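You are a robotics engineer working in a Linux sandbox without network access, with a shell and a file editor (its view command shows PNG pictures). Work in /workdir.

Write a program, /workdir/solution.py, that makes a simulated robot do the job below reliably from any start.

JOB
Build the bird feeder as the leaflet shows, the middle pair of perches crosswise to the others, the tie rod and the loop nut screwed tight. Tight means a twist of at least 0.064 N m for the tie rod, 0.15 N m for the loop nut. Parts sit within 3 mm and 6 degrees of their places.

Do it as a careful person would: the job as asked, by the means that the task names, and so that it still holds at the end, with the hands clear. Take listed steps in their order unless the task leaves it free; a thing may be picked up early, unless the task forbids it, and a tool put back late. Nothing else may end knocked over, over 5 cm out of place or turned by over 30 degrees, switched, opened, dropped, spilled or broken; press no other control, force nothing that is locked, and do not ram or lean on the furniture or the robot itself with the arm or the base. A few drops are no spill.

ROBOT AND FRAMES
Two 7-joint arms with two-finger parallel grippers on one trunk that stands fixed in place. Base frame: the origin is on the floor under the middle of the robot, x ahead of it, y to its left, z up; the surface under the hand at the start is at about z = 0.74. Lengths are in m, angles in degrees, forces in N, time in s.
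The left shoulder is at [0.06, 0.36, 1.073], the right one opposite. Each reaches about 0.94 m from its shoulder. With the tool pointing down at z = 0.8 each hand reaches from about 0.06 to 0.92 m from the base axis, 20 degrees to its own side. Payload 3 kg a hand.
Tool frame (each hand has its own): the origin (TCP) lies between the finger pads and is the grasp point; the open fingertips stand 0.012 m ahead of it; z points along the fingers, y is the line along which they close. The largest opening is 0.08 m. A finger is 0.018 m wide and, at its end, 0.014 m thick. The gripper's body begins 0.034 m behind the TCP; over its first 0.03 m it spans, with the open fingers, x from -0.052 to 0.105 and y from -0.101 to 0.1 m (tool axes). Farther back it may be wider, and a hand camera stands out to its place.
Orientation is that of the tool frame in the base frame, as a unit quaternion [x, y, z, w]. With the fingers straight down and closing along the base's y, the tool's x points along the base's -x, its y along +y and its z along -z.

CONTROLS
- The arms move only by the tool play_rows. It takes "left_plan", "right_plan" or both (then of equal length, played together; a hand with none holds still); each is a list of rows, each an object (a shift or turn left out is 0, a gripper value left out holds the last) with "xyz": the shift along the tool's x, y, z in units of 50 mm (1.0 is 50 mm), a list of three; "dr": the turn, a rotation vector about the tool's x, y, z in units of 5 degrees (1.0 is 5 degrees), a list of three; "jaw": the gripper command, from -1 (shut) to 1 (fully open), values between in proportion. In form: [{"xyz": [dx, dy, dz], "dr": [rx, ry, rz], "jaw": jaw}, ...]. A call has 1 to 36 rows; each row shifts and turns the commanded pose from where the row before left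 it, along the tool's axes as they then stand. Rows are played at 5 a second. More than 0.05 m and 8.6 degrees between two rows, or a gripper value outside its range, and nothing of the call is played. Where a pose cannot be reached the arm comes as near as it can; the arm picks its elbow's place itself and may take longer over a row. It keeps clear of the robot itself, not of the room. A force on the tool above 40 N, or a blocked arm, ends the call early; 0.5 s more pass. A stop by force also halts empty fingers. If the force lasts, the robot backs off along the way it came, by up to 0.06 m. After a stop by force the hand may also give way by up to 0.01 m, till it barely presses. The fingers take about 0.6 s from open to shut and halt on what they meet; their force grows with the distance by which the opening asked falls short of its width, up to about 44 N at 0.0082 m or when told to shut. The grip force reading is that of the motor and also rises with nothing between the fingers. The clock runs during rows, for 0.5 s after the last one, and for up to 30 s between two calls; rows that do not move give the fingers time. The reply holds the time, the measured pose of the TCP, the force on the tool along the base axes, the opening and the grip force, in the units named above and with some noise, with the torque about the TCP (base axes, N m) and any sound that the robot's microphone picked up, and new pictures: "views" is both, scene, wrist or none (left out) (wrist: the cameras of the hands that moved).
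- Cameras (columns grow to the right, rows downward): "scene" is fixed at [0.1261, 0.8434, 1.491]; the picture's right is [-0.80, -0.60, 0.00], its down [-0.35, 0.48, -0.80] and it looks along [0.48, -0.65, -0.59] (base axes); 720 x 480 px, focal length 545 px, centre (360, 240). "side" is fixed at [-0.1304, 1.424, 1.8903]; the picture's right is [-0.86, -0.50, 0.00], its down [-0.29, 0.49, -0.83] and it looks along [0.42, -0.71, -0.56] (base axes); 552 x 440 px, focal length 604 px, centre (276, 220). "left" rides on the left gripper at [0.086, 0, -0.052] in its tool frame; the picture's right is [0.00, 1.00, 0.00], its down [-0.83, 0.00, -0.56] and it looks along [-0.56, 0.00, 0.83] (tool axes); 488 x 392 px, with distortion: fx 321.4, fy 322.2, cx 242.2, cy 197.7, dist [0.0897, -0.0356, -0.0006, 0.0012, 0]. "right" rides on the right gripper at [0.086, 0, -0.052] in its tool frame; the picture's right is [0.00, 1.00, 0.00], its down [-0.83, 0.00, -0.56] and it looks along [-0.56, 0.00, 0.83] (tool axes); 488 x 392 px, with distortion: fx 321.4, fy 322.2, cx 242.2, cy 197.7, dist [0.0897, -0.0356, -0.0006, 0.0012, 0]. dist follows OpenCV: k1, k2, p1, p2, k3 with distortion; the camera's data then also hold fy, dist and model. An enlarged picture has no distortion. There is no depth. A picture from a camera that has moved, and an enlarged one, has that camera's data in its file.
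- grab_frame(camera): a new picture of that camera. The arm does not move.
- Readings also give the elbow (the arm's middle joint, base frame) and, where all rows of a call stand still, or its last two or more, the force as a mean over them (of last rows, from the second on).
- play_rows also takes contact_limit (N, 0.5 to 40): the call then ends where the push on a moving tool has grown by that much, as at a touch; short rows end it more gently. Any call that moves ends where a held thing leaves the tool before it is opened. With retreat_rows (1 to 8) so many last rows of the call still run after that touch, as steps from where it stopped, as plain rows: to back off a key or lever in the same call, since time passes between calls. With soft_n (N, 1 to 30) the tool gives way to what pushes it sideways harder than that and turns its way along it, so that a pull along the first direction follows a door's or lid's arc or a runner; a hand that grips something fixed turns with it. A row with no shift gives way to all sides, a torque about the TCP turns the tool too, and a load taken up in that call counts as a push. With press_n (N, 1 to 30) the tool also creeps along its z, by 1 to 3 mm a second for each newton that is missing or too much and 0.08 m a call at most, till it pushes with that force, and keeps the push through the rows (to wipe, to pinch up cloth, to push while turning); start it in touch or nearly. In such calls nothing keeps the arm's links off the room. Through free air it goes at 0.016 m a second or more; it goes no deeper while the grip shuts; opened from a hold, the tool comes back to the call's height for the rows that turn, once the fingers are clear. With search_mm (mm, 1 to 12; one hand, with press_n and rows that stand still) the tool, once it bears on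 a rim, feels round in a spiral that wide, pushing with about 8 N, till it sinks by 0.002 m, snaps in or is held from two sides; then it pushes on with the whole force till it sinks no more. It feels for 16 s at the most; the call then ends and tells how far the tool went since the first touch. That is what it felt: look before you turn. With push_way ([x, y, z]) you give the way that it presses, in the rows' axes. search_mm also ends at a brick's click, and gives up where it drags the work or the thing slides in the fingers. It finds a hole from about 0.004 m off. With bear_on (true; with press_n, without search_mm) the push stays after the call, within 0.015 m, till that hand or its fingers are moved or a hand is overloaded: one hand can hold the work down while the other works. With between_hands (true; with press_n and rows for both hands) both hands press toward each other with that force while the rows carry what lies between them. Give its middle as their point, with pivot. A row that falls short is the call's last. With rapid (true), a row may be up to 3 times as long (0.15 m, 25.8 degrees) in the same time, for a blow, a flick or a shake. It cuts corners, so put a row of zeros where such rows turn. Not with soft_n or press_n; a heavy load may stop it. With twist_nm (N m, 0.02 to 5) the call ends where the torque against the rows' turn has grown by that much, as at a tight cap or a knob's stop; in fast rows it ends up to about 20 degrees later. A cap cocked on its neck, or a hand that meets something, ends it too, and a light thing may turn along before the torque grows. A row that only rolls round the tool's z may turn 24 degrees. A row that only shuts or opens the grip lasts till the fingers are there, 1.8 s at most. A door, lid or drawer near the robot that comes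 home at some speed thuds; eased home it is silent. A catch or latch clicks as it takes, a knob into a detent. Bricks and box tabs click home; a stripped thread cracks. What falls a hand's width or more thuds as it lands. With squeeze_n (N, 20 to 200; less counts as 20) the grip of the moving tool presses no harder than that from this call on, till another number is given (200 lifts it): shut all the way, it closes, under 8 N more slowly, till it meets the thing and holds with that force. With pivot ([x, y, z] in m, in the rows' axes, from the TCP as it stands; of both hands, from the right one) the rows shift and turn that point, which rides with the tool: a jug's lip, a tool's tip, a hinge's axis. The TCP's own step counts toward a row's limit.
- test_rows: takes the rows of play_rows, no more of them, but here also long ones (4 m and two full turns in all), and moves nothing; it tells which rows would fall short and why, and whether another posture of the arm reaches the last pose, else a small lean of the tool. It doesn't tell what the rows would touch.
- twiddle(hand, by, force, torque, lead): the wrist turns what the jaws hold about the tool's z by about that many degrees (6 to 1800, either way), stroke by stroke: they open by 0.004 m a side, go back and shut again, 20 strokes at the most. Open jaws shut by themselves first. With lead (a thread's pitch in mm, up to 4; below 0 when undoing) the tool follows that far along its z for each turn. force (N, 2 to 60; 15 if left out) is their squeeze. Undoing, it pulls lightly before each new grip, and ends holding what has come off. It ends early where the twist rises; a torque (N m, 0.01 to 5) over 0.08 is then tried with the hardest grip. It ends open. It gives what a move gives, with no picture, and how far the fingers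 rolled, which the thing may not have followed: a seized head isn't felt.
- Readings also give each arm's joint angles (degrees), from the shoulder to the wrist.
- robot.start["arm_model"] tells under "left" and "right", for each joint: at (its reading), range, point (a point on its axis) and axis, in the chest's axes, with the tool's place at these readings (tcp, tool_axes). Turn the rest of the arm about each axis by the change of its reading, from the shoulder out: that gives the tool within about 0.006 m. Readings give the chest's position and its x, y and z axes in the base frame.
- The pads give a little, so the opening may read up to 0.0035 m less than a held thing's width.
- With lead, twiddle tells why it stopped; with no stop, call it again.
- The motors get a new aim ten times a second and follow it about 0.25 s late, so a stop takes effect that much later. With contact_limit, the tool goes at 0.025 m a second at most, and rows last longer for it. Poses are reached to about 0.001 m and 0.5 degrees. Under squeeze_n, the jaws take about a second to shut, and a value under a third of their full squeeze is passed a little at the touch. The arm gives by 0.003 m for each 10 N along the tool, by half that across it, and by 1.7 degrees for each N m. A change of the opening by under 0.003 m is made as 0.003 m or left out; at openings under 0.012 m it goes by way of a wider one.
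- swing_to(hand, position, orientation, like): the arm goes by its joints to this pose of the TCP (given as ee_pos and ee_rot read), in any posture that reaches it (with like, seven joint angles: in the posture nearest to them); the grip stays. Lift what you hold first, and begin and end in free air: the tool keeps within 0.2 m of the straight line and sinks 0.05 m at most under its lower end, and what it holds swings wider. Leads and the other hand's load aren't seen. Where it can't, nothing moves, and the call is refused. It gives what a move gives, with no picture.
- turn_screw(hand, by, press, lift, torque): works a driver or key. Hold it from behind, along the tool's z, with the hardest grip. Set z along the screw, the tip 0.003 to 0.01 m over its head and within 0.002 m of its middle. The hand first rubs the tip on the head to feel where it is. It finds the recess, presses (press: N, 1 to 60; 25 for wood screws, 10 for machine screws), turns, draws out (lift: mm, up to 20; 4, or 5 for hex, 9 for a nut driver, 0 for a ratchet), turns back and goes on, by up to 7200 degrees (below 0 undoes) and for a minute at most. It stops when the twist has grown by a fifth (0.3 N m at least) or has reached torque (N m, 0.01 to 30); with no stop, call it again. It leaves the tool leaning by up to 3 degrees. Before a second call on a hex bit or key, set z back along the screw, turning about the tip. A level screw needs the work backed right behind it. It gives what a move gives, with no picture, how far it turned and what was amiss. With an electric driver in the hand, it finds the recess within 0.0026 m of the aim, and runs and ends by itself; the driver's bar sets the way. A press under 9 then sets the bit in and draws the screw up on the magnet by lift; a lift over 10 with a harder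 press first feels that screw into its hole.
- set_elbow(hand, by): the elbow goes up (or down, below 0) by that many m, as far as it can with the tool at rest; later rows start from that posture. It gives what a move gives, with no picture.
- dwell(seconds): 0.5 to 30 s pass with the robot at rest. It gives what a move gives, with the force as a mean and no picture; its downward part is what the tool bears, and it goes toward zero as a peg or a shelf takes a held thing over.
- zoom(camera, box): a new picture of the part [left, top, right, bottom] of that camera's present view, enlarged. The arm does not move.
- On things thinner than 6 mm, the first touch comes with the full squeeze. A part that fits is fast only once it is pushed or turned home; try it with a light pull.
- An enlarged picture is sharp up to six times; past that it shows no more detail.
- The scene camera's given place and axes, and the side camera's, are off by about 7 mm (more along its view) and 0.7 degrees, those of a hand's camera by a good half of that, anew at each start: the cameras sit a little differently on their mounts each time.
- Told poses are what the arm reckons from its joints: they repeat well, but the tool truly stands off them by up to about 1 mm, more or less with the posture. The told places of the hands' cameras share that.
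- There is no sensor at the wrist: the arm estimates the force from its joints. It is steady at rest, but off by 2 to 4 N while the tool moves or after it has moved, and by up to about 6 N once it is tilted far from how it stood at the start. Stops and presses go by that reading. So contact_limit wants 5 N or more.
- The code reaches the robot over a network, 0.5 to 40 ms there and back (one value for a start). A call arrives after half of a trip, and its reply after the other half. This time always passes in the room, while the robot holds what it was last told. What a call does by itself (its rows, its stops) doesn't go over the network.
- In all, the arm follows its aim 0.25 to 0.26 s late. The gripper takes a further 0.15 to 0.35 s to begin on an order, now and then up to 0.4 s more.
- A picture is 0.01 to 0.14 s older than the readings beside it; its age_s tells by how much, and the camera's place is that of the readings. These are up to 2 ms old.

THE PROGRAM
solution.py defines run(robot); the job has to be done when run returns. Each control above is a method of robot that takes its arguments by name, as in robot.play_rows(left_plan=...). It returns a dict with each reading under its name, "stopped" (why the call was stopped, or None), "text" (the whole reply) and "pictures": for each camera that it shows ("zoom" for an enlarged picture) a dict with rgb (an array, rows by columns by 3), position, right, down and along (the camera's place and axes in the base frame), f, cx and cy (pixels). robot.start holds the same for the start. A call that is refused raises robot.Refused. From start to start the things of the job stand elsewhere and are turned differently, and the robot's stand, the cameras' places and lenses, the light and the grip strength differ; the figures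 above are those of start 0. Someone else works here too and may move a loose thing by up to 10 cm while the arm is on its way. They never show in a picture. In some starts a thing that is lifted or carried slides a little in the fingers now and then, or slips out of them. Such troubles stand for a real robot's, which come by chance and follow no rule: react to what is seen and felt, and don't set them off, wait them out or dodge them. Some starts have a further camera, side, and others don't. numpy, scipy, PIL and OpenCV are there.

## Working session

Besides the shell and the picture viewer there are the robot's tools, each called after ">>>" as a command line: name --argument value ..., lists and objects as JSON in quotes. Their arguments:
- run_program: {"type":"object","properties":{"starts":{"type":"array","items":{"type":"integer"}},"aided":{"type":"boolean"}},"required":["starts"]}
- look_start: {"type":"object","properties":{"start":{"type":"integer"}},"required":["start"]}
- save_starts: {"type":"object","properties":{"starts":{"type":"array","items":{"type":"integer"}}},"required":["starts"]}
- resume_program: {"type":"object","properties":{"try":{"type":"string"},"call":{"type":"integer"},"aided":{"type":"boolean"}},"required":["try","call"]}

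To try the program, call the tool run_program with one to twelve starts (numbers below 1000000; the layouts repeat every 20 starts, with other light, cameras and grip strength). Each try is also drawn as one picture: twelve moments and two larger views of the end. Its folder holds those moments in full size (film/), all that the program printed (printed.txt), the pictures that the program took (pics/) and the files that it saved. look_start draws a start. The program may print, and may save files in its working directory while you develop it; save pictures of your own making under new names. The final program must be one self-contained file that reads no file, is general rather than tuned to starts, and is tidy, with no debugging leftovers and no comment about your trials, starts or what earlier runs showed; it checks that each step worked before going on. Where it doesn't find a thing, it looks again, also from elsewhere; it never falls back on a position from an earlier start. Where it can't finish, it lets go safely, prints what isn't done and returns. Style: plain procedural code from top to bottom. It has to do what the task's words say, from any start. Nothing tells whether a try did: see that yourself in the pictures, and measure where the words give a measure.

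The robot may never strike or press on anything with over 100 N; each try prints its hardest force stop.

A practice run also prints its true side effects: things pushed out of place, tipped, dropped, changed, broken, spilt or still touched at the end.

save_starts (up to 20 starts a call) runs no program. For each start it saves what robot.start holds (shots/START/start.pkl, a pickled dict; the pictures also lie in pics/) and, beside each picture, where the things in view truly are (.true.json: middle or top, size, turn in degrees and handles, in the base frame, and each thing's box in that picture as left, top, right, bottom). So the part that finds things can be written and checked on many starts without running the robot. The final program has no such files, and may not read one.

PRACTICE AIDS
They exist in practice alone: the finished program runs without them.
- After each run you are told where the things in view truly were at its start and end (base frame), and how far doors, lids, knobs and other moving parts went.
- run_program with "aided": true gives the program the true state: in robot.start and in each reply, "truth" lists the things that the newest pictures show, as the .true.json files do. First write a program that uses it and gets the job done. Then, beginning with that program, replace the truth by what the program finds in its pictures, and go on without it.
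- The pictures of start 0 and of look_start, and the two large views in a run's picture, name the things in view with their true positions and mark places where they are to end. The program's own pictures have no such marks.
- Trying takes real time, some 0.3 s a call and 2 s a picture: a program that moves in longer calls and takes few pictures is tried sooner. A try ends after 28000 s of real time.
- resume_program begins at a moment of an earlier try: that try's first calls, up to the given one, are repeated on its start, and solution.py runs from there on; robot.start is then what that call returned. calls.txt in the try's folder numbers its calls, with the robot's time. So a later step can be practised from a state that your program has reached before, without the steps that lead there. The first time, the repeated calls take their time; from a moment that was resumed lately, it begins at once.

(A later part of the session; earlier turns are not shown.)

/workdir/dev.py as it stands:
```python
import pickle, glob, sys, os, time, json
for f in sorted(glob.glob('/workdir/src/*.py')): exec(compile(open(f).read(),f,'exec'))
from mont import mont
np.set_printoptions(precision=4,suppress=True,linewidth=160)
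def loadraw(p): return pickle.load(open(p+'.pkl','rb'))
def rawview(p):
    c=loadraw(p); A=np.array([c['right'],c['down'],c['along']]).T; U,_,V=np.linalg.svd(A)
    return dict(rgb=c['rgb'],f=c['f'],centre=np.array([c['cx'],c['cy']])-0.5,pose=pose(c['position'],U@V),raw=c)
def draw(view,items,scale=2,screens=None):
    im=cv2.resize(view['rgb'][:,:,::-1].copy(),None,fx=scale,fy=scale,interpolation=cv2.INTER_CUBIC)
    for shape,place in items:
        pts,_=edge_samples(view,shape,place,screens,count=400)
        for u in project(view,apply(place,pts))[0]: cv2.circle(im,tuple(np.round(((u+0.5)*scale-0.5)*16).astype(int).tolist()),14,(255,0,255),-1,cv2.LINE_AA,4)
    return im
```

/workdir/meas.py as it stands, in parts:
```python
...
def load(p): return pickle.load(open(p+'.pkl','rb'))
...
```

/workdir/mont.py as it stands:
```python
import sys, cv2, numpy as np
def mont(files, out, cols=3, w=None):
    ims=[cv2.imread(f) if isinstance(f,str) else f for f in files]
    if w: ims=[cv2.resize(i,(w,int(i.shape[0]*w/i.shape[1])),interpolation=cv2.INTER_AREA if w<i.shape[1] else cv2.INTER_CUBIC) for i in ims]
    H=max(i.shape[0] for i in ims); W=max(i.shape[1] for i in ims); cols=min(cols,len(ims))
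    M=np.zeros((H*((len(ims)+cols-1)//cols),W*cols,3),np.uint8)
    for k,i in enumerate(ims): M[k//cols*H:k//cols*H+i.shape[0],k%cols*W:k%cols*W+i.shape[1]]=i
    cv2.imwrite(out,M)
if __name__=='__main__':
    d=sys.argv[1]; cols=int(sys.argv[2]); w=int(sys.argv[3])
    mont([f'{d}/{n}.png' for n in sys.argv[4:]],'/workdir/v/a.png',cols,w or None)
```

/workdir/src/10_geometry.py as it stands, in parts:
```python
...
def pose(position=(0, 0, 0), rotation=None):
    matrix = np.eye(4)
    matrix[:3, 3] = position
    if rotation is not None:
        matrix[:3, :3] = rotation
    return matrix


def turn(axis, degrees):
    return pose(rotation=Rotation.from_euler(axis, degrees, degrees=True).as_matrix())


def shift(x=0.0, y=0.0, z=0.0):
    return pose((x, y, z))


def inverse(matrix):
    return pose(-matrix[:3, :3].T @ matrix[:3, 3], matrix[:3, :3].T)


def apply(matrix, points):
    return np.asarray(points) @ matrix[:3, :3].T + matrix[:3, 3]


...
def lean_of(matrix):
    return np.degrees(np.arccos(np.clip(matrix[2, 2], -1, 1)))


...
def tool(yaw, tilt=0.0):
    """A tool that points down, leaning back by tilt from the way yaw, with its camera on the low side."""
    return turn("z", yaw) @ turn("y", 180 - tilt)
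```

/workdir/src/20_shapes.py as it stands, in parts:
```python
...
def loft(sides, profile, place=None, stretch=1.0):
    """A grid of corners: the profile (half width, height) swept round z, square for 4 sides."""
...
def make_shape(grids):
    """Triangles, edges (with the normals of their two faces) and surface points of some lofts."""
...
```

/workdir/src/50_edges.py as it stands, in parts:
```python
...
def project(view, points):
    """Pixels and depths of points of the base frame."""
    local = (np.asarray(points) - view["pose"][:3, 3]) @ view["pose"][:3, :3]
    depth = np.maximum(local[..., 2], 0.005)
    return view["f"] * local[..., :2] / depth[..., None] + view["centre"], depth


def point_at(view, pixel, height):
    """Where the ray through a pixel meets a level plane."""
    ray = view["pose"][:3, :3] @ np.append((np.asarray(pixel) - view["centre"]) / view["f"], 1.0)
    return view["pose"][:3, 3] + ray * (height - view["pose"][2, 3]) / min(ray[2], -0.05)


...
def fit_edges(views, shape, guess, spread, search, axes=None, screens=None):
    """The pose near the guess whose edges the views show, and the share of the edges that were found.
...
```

```bash
cd /workdir && cat > src/30_parts.py <<'E'
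# ---------------------------------------------------------------- the parts (sizes in mm, z up as they are built in)

TABLE = 0.74
ROD_TOP = 0.300     # heights over the table in the finished feeder
ROD_FOOT = 0.012


def socket(outer, inner, bottom, top, chamfer):
    return [(inner, bottom), (outer, bottom), (outer, top), (inner + chamfer, top), (inner, top - chamfer),
            (inner, bottom)]


WIRE = [(12.5 + 2.8 * np.cos(a), 2.8 * np.sin(a)) for a in np.linspace(0, 2 * np.pi, 13)]
SHAPES = {kind: make_shape(lofts) for kind, lofts in {
    "dish": [loft(48, [(0, 0), (70, 0), (79, 14), (77, 14), (69, 3), (30, 3)]),
             loft(4, [(29, 3), (29, 15), (25, 15), (25, 19.2), (24.2, 20), (5.4, 20), (4.4, 19), (4.4, 10), (0, 10)])],
    "rod": [loft(16, [(0, 0), (4, 0), (4, 8), (6, 8), (6, 272), (4, 272), (4, 288), (0, 288)])],
    "cone": [loft(32, [(6.5, 0), (20, 0), (20, 3), (10, 17), (10, 28), (6.5, 28), (6.5, 0)])],
    "block": [loft(4, [(26.4, 0), (29, 0), (29, 38), (26.4, 38), (25.6, 37.2), (25.6, 33), (22, 33), (22, 5),
                       (25.6, 5), (25.6, 0.8), (26.4, 0)])]
             + [loft(4, socket(9, 4.4, 0, 12, 1), shift(side * 38 * MM)) for side in (1, -1)],
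    "perch": [loft(4, [(0, -11), (4, -11), (4, 0), (6.5, 0), (6.5, 10), (0, 10)]),
              loft(16, [(3.8, 6.5), (3.8, 46.2), (4.7, 47), (4.7, 51), (3.5, 52.3), (0, 52.3)],
                   shift(z=5 * MM) @ turn("y", 90))],
    "tube": [loft(4, [(22, 0), (24.2, 0), (25, 0.8), (25, 49.2), (24.2, 50), (22, 50), (22, 0)])],
    "roof": [loft(4, [(0, 5), (55, 5), (55, 7), (11, 26), (0, 26)]), loft(4, socket(29, 25.6, 0, 5, 0.01)),
             loft(24, [(10.5, 26), (10.5, 40), (6.3, 40), (6.3, 26)])],
    "nut": [loft(24, [(0, 12), (4, 12), (4, 0.8), (4.8, 0), (11, 0), (11, 16), (8, 18.5), (0, 18.5)]),
            loft(24, WIRE, shift(z=30.5 * MM) @ turn("x", 90))],
    "rack": [box((-22, 248), (-20, 40), (0, 22)), loft(4, [(15, 22), (15, 60), (7, 60), (7, 30)])]
            + [loft(4, [(6, 22.1), (5, 22.1), (5, 12)], shift((48 + 36 * k) * MM)) for k in range(6)],
    "leaflet": [apply(turn("y", 25), box((0, 3), (-210, 210), (3, 300)))],
}.items()}
NUMBERS = {"dish": 1, "rod": 1, "cone": 1, "block": 3, "perch": 6, "tube": 3, "roof": 1, "nut": 1, "leaflet": 1}
COLOURS = {"dish": "green", "block": "green", "cone": "gold", "perch": "gold", "nut": "gold", "roof": "orange",
           "tube": "pale", "rod": "pale", "leaflet": "pale"}


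def quarters(count):
    return [turn("z", 360 * k / count) for k in range(count)]


# The turns that leave a part as it was.
SYMMETRIES = {"dish": quarters(4), "rod": quarters(12), "cone": quarters(24), "block": quarters(2),
              "perch": quarters(1), "roof": quarters(4), "nut": quarters(2), "leaflet": quarters(1),
              "tube": quarters(4) + [shift(z=0.05) @ turn("x", 180) @ q for q in quarters(4)]}


def rests(kind, *turns):
    return [shift(z=TABLE - apply(way, SHAPES[kind]["corners"])[:, 2].min()) @ way for way in turns]


# The ways in which a part can lie on the table; the first is the right way up.
RESTS = {"dish": rests("dish", np.eye(4)),
         "rod": rests("rod", turn("y", 90)),
         "cone": rests("cone", np.eye(4), turn("y", 180), turn("y", 112)),
         "block": rests("block", np.eye(4), turn("x", 180), turn("x", 90)),
         "perch": rests("perch", turn("y", 13), turn("x", 180), turn("y", 2) @ turn("x", 90),
                        turn("y", 2) @ turn("x", -90)),
         "tube": rests("tube", np.eye(4), turn("x", 90)),
         "roof": rests("roof", np.eye(4), turn("x", 143)),
         "nut": rests("nut", np.eye(4), turn("x", 105)),
         "leaflet": rests("leaflet", np.eye(4))}


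def grip(place, width, spare=14):
    """The tool's pose in a part's frame, the part's width between the pads, and the opening that clears it."""
    return {"pose": place, "width": width * MM, "opening": min(width + spare, 79) * MM}


def pinch(point, frame, width, backs, tilts=range(-180, 180, 15)):
    """Grips from all round one line of closing (the frame's y), with the pads drawn back from it by backs."""
    return [grip(shift(*np.multiply(point, MM)) @ frame @ tool(yaw, tilt) @ shift(z=-back * MM), width)
            for yaw in (0, 180) for tilt in tilts for back in backs]


# Grips with which a part can be built in: the tie rod then passes beside the hand.
FITTING = {
    "rod": [grip(shift(z=260 * MM) @ tool(0), 12, 24)],
    "cone": [grip(shift(-7 * MM, 0, 32.5 * MM) @ tool(0, -65), 20, 16)],
    "block": [grip(turn("z", yaw) @ shift(-26 * MM, 0, 28 * MM) @ tool(0, 37), 58) for yaw in (0, 90)],
    "perch": [grip(shift(6.5 * MM, 0, 14.5 * MM) @ tool(180, 21), 13, 9)],
    "tube": [grip(shift(-22 * MM, 0, 37 * MM) @ tool(0, 40), 50)],
    "roof": [grip(shift(z=39.5 * MM) @ tool(yaw), 21, 16) for yaw in (0, 45)],
    "nut": [grip(shift(z=32 * MM) @ tool(0), 5.6, 14)],
}
# Grips that only serve to move a part or to hand it over.
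CARRYING = {
    "dish": [grip(shift(z=18 * MM) @ tool(0), 50, 24)],
    "rod": [g for z in (144, 110) for g in pinch((0, 0, z), np.eye(4), 12, (4, 8), (-90, -60, 60, 90))],
    "cone": pinch((0, 0, 23), np.eye(4), 20, (3, 8)) + pinch((0, 0, 2), np.eye(4), 40, (2, 7)),
    "block": [g for x in (-15, 0, 15) for g in pinch((x, 0, 19), np.eye(4), 58, (10,), range(0, 360, 30))]
             + pinch((0, 0, 25), turn("z", 90), 58, (4,), range(-60, 61, 30)),
    "perch": pinch((0, 0, 5), np.eye(4), 13, (8,)) + pinch((34, 0, 5), np.eye(4), 8, (7.5,))
             + pinch((34, 0, 5), turn("x", 90), 8, (7.5,)),
    "tube": [g for x in (0, 14) for g in pinch((x, 0, 25), np.eye(4), 50, (20,), range(-90, 91, 15))],
    "roof": pinch((0, 0, 33), np.eye(4), 21, (2, 7)) + pinch((0, 0, 2.5), np.eye(4), 58, (10,)),
    "nut": [g for yaw in (0, 90) for g in pinch((0, 0, 8), turn("z", yaw), 22, (3, 6))],
}


E
cat > src/55_find.py <<'E'
# ---------------------------------------------------------------- finding things by their colour and outline

def colour_masks(view):
    """The pixels that are greener, more golden, more orange or paler than the table's wood."""
    if "masks" in view:
        return view["masks"]
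    red, green, blue = cv2.GaussianBlur(view["rgb"].astype(np.float32), (0, 0), 0.7).transpose(2, 0, 1)
    redness, yellowness = red - green, green - blue
    if view["wide"]:
        wood = (redness > 4) & (yellowness > 8) & (redness < 1.6 * yellowness) & (yellowness < 0.45 * green)
        if wood.mean() > 0.2:
            STATE["wood", view["hand"]] = [trend(green[wood][::7], tint[wood][::7]) for tint in (redness, yellowness)]
    redness, yellowness = (tint - np.interp(green, *curve)
                           for tint, curve in zip((redness, yellowness), STATE["wood", view["hand"]]))
    greenish = (redness < -14) & (red < 0.93 * green)
    view["masks"] = {"green": greenish, "gold": (yellowness > 18) & (yellowness > redness),
                     "orange": (redness > 20) & (redness > yellowness), "pale": (yellowness < -13) & ~greenish}
    return view["masks"]


def trend(brightness, tint):
    """The usual tint at each brightness, as a curve."""
    terms = np.vander(brightness / 100, 3, increasing=True)
    factors = np.array([np.median(tint), 0, 0])
    for _ in range(6):
        weighted = terms.T / (1 + ((tint - terms @ factors) / 4) ** 2)
        factors = np.linalg.solve(weighted @ terms + np.diag([0, 0.002, 0.002]) * weighted[0].sum(), weighted @ tint)
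    levels = np.linspace(*np.percentile(brightness, [1, 99]), 12)
    return levels, np.vander(levels / 100, 3, increasing=True) @ factors


def paint(view, triangles, size=None, origin=0):
    """The pixels that the triangles cover, in the whole picture or in a window of it."""
    canvas = np.zeros(view["rgb"].shape[:2] if size is None else size[::-1], np.uint8)
    pixels, depth = project(view, triangles)
    side, other = pixels[:, 1] - pixels[:, 0], pixels[:, 2] - pixels[:, 0]
    facing = (side[:, 0] * other[:, 1] < side[:, 1] * other[:, 0]) & (depth.min(1) > 0.005)
    for corners in np.clip((pixels[facing] - origin) * 16, -2e5, 2e5).astype(np.int32):
        cv2.fillConvexPoly(canvas, corners, 1, cv2.LINE_8, 4)
    return canvas


def grow(mask, pixels):
    return cv2.dilate(mask.astype(np.uint8), cv2.getStructuringElement(cv2.MORPH_ELLIPSE, (2 * pixels + 1,) * 2))


def middle_of(kind, place):
    return apply(place, SHAPES[kind]["middle"])


def match_outline(view, kind, place, mask, unknown, reach):
    """Slides a part's outline over a mask by up to reach pixels; gives the best overlap (0 to 1) and its pose."""
    pixels = project(view, apply(place, SHAPES[kind]["corners"]))[0]
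    rim = int(np.clip(np.ptp(pixels, axis=0).max() / 14, 2, 8))
    origin = np.floor(np.maximum(pixels.min(0), -500)).astype(int) - rim
    size = np.ceil(np.minimum(pixels.max(0), 1000)).astype(int) + rim + 1 - origin
    if size.min() < 3:
        return 0.0, place
    body = paint(view, apply(place, SHAPES[kind]["triangles"]), size, origin)
    around = (grow(body, rim) - grow(body, 1)).astype(np.float32)
    move = np.float32([[1, 0, reach - origin[0]], [0, 1, reach - origin[1]]])
    seen, known = (cv2.warpAffine(image.astype(np.float32), move, tuple(map(int, size + 2 * reach)))
                   for image in (mask & ~unknown, ~unknown))
    within, shown, beside = (cv2.matchTemplate(image, template.astype(np.float32), cv2.TM_CCORR)
                             for image, template in ((seen, body), (known, body), (seen, around)))
    score = within / (shown + 0.25 * (int(body.sum()) - shown) + 1.5 * beside + 1)
    row, column = np.unravel_index(score.argmax(), score.shape)
    middle = middle_of(kind, place)
    moved = point_at(view, project(view, middle)[0] + (column - reach, row - reach), middle[2])
    return float(score.max()), shift(*(moved - middle)) @ place


def propose(view, kind, pixel, mask, unknown, reach):
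    """Likely poses (overlap, pose) of a part seen near a pixel, for each way in which it can lie."""
    proposals = []
    for number, rest in enumerate(RESTS[kind]):
        span = 360 // min(len(SYMMETRIES[kind]), 4) if number == 0 and lean_of(rest) < 1 else 360
        pitch = {"rod": 3, "leaflet": 6}.get(kind, 12)
        matches = []
        for yaw in range(0, 1 if kind == "cone" and number < 2 else span, pitch):
            place = turn("z", yaw) @ rest
            middle = middle_of(kind, place)
            place = shift(*(point_at(view, pixel, middle[2]) - middle)) @ place
            matches.append(match_outline(view, kind, place, mask, unknown, reach))
        peaks = [match for k, match in enumerate(matches)
                 if match[0] >= max(matches[k - 1][0], matches[(k + 1) % len(matches)][0])]
        for _, place in sorted(peaks, key=lambda match: -match[0])[:2]:
            proposals.append(match_outline(view, kind, place, mask, unknown, reach // 2 + 1))
    return proposals


def fit_on_table(view, kind, guess, search=0.005, screens=None):
    return fit_edges([view], SHAPES[kind], guess, (0.006, 0.006, 0.0015, 1, 1, 8), search, screens=screens)


def over_table(point):
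    return 0.12 < point[0] < 1.0 and abs(point[1]) < 0.8


def find_new_things(view, unknown):
    """The parts that explain the coloured patches of a view outside the unknown pixels."""
    found = []
    for colour, mask in colour_masks(view).items():
        tried = np.zeros_like(unknown)
        for _ in range(14):
            free = cv2.morphologyEx((mask & ~unknown & ~tried).astype(np.uint8), cv2.MORPH_CLOSE, np.ones((3, 3)))
            _, labels, stats, centres = cv2.connectedComponentsWithStats(free)
            patches = [k for k in range(1, len(stats)) if over_table(point_at(view, centres[k], TABLE))]
            if not patches:
                break
            patch = max(patches, key=lambda k: stats[k, 4])
            scale = project(view, point_at(view, centres[patch], TABLE))[1] / view["f"]
            area, extent = stats[patch, 4] * scale ** 2, stats[patch, 2:4].max() * scale
            if area < 0.0002:
                break
            kinds = [kind for kind in COLOURS if COLOURS[kind] == colour
                     and 0.7 * SHAPES[kind]["radius"] < extent < 8 * SHAPES[kind]["radius"]]
            reach = int(max(stats[patch, 2:4].max() * 0.4, 4))
            proposals = [(overlap, kind, place) for kind in kinds
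                         for overlap, place in propose(view, kind, centres[patch], mask, unknown, reach)]
            best = {"score": 0.0}
            for overlap, kind, place in sorted(proposals, key=lambda p: -p[0])[:4]:
                if overlap > 0.4:
                    place, share = fit_on_table(view, kind, place, screens=view["screens"])
                    overlap = match_outline(view, kind, place, mask, unknown, 1)[0]
                    if share * overlap > best["score"]:
                        best = {"kind": kind, "pose": place, "score": share * overlap, "why": (share, overlap)}
            if best["score"] > 0.22:
                found.append(best)
                unknown = unknown | (grow(paint(view, triangles_of(best)), 2) > 0)
            else:
                tried |= labels == patch
    return found


def triangles_of(thing):
    return apply(thing["pose"], SHAPES[thing["kind"]]["triangles"])


E
cat > src/40_hand.py <<'E'
# ---------------------------------------------------------------- the hand's own shape (tool frame)

CAMERA = shift(0.086, 0, -0.052) @ turn("y", -34) @ turn("z", 90)


def block_of(x, y, z, frame=np.eye(4)):
    """A box as the pose of its middle and its half sizes."""
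    limits = np.array([x, y, z]) * MM
    return frame @ shift(*limits.mean(1)), np.ptp(limits, axis=1) / 2


def hand_boxes(opening):
    """The boxes that hold the hand; the first two are the finger pads."""
    half = opening / 2 / MM
    pads = [block_of((-9, 9), (side * half, side * (half + 14)), (-14, 12)) for side in (1, -1)]
    fingers = [block_of((-10.5, 10.5), (side * half, side * (half + 26)), (-34, -14)) for side in (1, -1)]
    return pads + fingers + [block_of((-21, 21), (-101, 101), (-100, -34)),
                             block_of((-52, -20), (-20, 20), (-80, -45)),
                             block_of((20, 80), (-8, 8), (-100, -62)),
                             block_of((-44, 44), (-44, 44), (-150, -100)),
                             block_of((0, 85), (-85, 85), (-152, -112)),
                             block_of((-13, 13), (-12.5, 12.5), (-23, 0), CAMERA @ shift(z=-0.003))]


def box_triangles(boxes):
    return np.concatenate([apply(place, UNIT_BOX * half) for place, half in boxes])


UNIT_BOX = make_shape([box((-1, 1), (-1, 1), (-1, 1))])["triangles"] / MM


E
cat >> dev.py <<'E'
def sview(p):
    c=loadraw(p); v=rawview(p); r=c['read']
    if 'dist' in c:
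        K=np.array([[c['f'],0,c['cx']-.5],[0,c['fy'],c['cy']-.5],[0,0,1]]); K2=K.copy(); K2[0,0]=K2[1,1]=v['f']=c['f']*1.05
        v['rgb']=cv2.undistort(c['rgb'],K,np.array(c['dist'],float),None,K2)
    T={h:pose(r[h+'_ee_pos'],Rotation.from_quat(r[h+'_ee_rot']).as_matrix()) for h in HANDS}
    h=min(HANDS,key=lambda h:np.linalg.norm((T[h]@CAMERA)[:3,3]-v['pose'][:3,3])); v['hand']=h; v['wide']=v['f']<450; v['tool']=T[h]
    v['screens']=apply(T[h],box_triangles(hand_boxes(r[h+'_finger_gap'])[:4])); return v
def truth(n):
    T={}
    for f in glob.glob(f'shots/{n}/pics/*.true.json'):
        for t in json.load(open(f))['things']: T[t['name'],tuple(t['centre'])]=t
    return list(T.values())
NAMES={'feeder dish':'dish','tie rod':'rod','perch':'perch','seed tube':'tube','port block':'block','seed cone':'cone','feeder roof':'roof','loop nut':'nut'}
E
cat > t4.py <<'E'
from dev import *
ims=[]
for a in sys.argv[1:]:
    s,n=a.split(':'); v=sview(f'runs/014_start{s}/sv_{n}'); t=time.time()
    unk=grow(paint(v,v['screens']),4)>0
    F=find_new_things(v,unk); T=truth(s)
    print(a,round(time.time()-t,1), (inverse(v['tool'])@v['pose']-CAMERA).round(3).max())
    for f in F:
        m=middle_of(f['kind'],f['pose']); d=min([np.linalg.norm(m[:2]-t['centre'][:2]) for t in T if NAMES[t['name']]==f['kind']]+[1])
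        print('  ',f['kind'],m.round(3),round(lean_of(f['pose'])),np.round(f['why'],2),'err',round(d*1000))
    M=colour_masks(v); im=np.zeros_like(v['rgb'])
    for k,c in dict(green=(0,200,0),gold=(0,220,255),orange=(0,100,255),pale=(255,255,255)).items(): im[M[k]]=c
    im[unk]//=2
    ims+=[draw(v,[(SHAPES[f['kind']],f['pose']) for f in F],1),im]
mont(ims,'v/a.png',4,420)
E
python3 t4.py 8:left1 8:right0 10:right0 2:left0 11:left1 6:right1
```

```text
8:left1 9.4 0.003
   dish [0.543 0.006 0.751] 1 [0.64 0.99] err 7
   block [0.647 0.238 0.759] 1 [0.66 0.83] err 11
   block [0.33  0.16  0.759] 0 [0.79 0.78] err 3
   block [0.357 0.033 0.76 ] 0 [0.75 0.68] err 2
   cone [0.394 0.424 0.755] 0 [0.81 0.94] err 9
   perch [ 0.376 -0.105  0.746] 13 [0.68 0.91] err 4
   nut [ 0.599 -0.241  0.749] 105 [0.76 0.58] err 1000
   perch [ 0.683 -0.205  0.75 ] 180 [0.51 0.6 ] err 29
   roof [ 0.503 -0.178  0.761] 1 [0.86 0.91] err 5
   leaflet [0.687 0.29  0.876] 4 [0.94 0.45] err 1000
   tube [0.205 0.045 0.765] 90 [0.41 0.65] err 315
   tube [0.483 0.421 0.765] 1 [0.59 0.96] err 13
   tube [0.596 0.346 0.765] 1 [0.71 0.96] err 13
   tube [0.45  0.256 0.766] 1 [0.7  0.89] err 8
   tube [0.713 0.519 0.764] 91 [0.6 0.7] err 222
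   tube [0.33  0.158 0.765] 90 [0.64 0.5 ] err 147
   tube [0.355 0.035 0.764] 91 [0.79 0.53] err 233
8:right0 5.3 0.002
   dish [0.534 0.01  0.75 ] 1 [0.61 1.  ] err 5
   perch [ 0.666 -0.181  0.746] 13 [0.82 0.98] err 4
   perch [ 0.666 -0.144  0.746] 13 [0.83 0.97] err 5
   perch [ 0.666 -0.106  0.746] 13 [0.75 0.98] err 7
   perch [ 0.592 -0.222  0.746] 13 [0.71 0.83] err 5
   perch [ 0.523 -0.448  0.75 ] 180 [0.64 0.74] err 2
   roof [ 0.497 -0.173  0.759] 0 [0.76 0.94] err 4
   rod [ 0.811 -0.456  0.746] 90 [0.5  0.53] err 198
   rod [ 0.849 -0.485  0.745] 90 [0.48 0.57] err 245
10:right0 7.0 0.001
   dish [0.493 0.061 0.751] 1 [0.55 0.92] err 3
   block [0.723 0.149 0.759] 0 [0.69 0.87] err 3
   nut [ 0.464 -0.334  0.749] 105 [0.87 0.86] err 1000
   perch [ 0.72  -0.255  0.746] 13 [0.66 0.78] err 7
   perch [ 0.71  -0.221  0.746] 13 [0.84 0.93] err 8
   perch [ 0.627 -0.005  0.746] 13 [0.7  0.84] err 3
   perch [ 0.732 -0.292  0.746] 13 [0.76 0.94] err 10
   perch [ 0.715 -0.126  0.746] 13 [0.89 0.99] err 8
   perch [ 0.752 -0.164  0.746] 13 [0.74 0.86] err 7
   roof [ 0.543 -0.209  0.759] 0 [0.82 0.99] err 1
   tube [0.941 0.243 0.765] 90 [0.37 0.81] err 226
   tube [0.853 0.13  0.765] 90 [0.32 0.8 ] err 248
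   tube [0.844 0.241 0.765] 89 [0.43 0.56] err 150
   rod [ 1.045 -0.572  0.745] 90 [0.52 0.56] err 378
2:left0 7.1 0.002
   dish [0.667 0.047 0.751] 0 [0.6  0.99] err 4
   block [0.495 0.026 0.759] 0 [0.73 0.61] err 4
   block [0.66  0.202 0.759] 1 [0.53 0.51] err 5
   block [0.445 0.235 0.759] 0 [0.59 0.41] err 4
   cone [0.488 0.389 0.754] 0 [0.66 0.88] err 5
   perch [ 0.622 -0.134  0.746] 13 [0.63 0.85] err 13
   perch [ 0.616 -0.181  0.746] 90 [0.8  0.84] err 21
   perch [0.836 0.037 0.746] 13 [0.71 0.84] err 4
   rod [0.874 0.332 0.746] 90 [0.65 0.53] err 703
   tube [0.788 0.344 0.766] 90 [0.77 0.92] err 3
   tube [0.769 0.187 0.766] 90 [0.76 0.84] err 4
   tube [0.552 0.274 0.765] 1 [0.61 0.74] err 5
   tube [0.492 0.032 0.763] 90 [0.7  0.51] err 247
   tube [0.657 0.198 0.765] 93 [0.71 0.41] err 108
11:left1 8.0 0.001
   dish [0.388 0.112 0.75 ] 1 [0.56 0.99] err 8
   block [0.507 0.45  0.759] 1 [0.53 0.88] err 13
   block [0.393 0.276 0.759] 0 [0.54 0.83] err 10
   block [0.222 0.245 0.759] 0 [0.6  0.75] err 9
   perch [ 0.488 -0.112  0.746] 13 [0.76 0.84] err 15
   perch [ 0.488 -0.151  0.746] 13 [0.61 0.85] err 18
   perch [ 0.488 -0.187  0.746] 13 [0.55 0.79] err 18
   perch [0.507 0.204 0.746] 13 [0.64 0.9 ] err 11
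   perch [0.599 0.022 0.746] 13 [0.65 0.66] err 11
   roof [ 0.312 -0.104  0.759] 0 [0.83 0.96] err 9
   leaflet [0.547 0.388 0.873] 2 [0.73 0.61] err 1000
   tube [0.779 0.291 0.765] 0 [0.3  0.84] err 263
   tube [0.24  0.388 0.765] 0 [0.6  0.85] err 9
   tube [0.383 0.411 0.765] 1 [0.55 0.81] err 10
   tube [0.513 0.29  0.765] 1 [0.64 0.82] err 10
   tube [0.783 0.372 0.765] 0 [0.33 0.82] err 276
   tube [0.783 0.223 0.765] 89 [0.39 0.75] err 277
6:right1 7.4 0.002
   block [0.628 0.211 0.769] 90 [0.36 0.84] err 139
   block [0.635 0.08  0.759] 1 [0.57 0.58] err 12
   nut [ 0.58  -0.296  0.749] 105 [0.77 0.9 ] err 1000
   perch [ 0.752 -0.109  0.75 ] 180 [0.61 0.92] err 35
   perch [ 0.714 -0.22   0.746] 13 [0.67 0.91] err 29
   perch [ 0.724 -0.183  0.746] 13 [0.64 0.95] err 27
   perch [ 0.734 -0.146  0.746] 13 [0.63 0.9 ] err 27
   perch [ 0.757 -0.072  0.746] 13 [0.66 0.78] err 30
   perch [ 0.625 -0.018  0.75 ] 180 [0.53 0.8 ] err 14
   roof [0.428 0.003 0.763] 1 [0.78 0.98] err 1
   tube [0.466 0.182 0.766] 0 [0.62 0.96] err 9
   tube [0.734 0.251 0.765] 90 [0.43 0.77] err 282
   tube [ 0.736 -0.525  0.765] 1 [0.45 0.65] err 750
```

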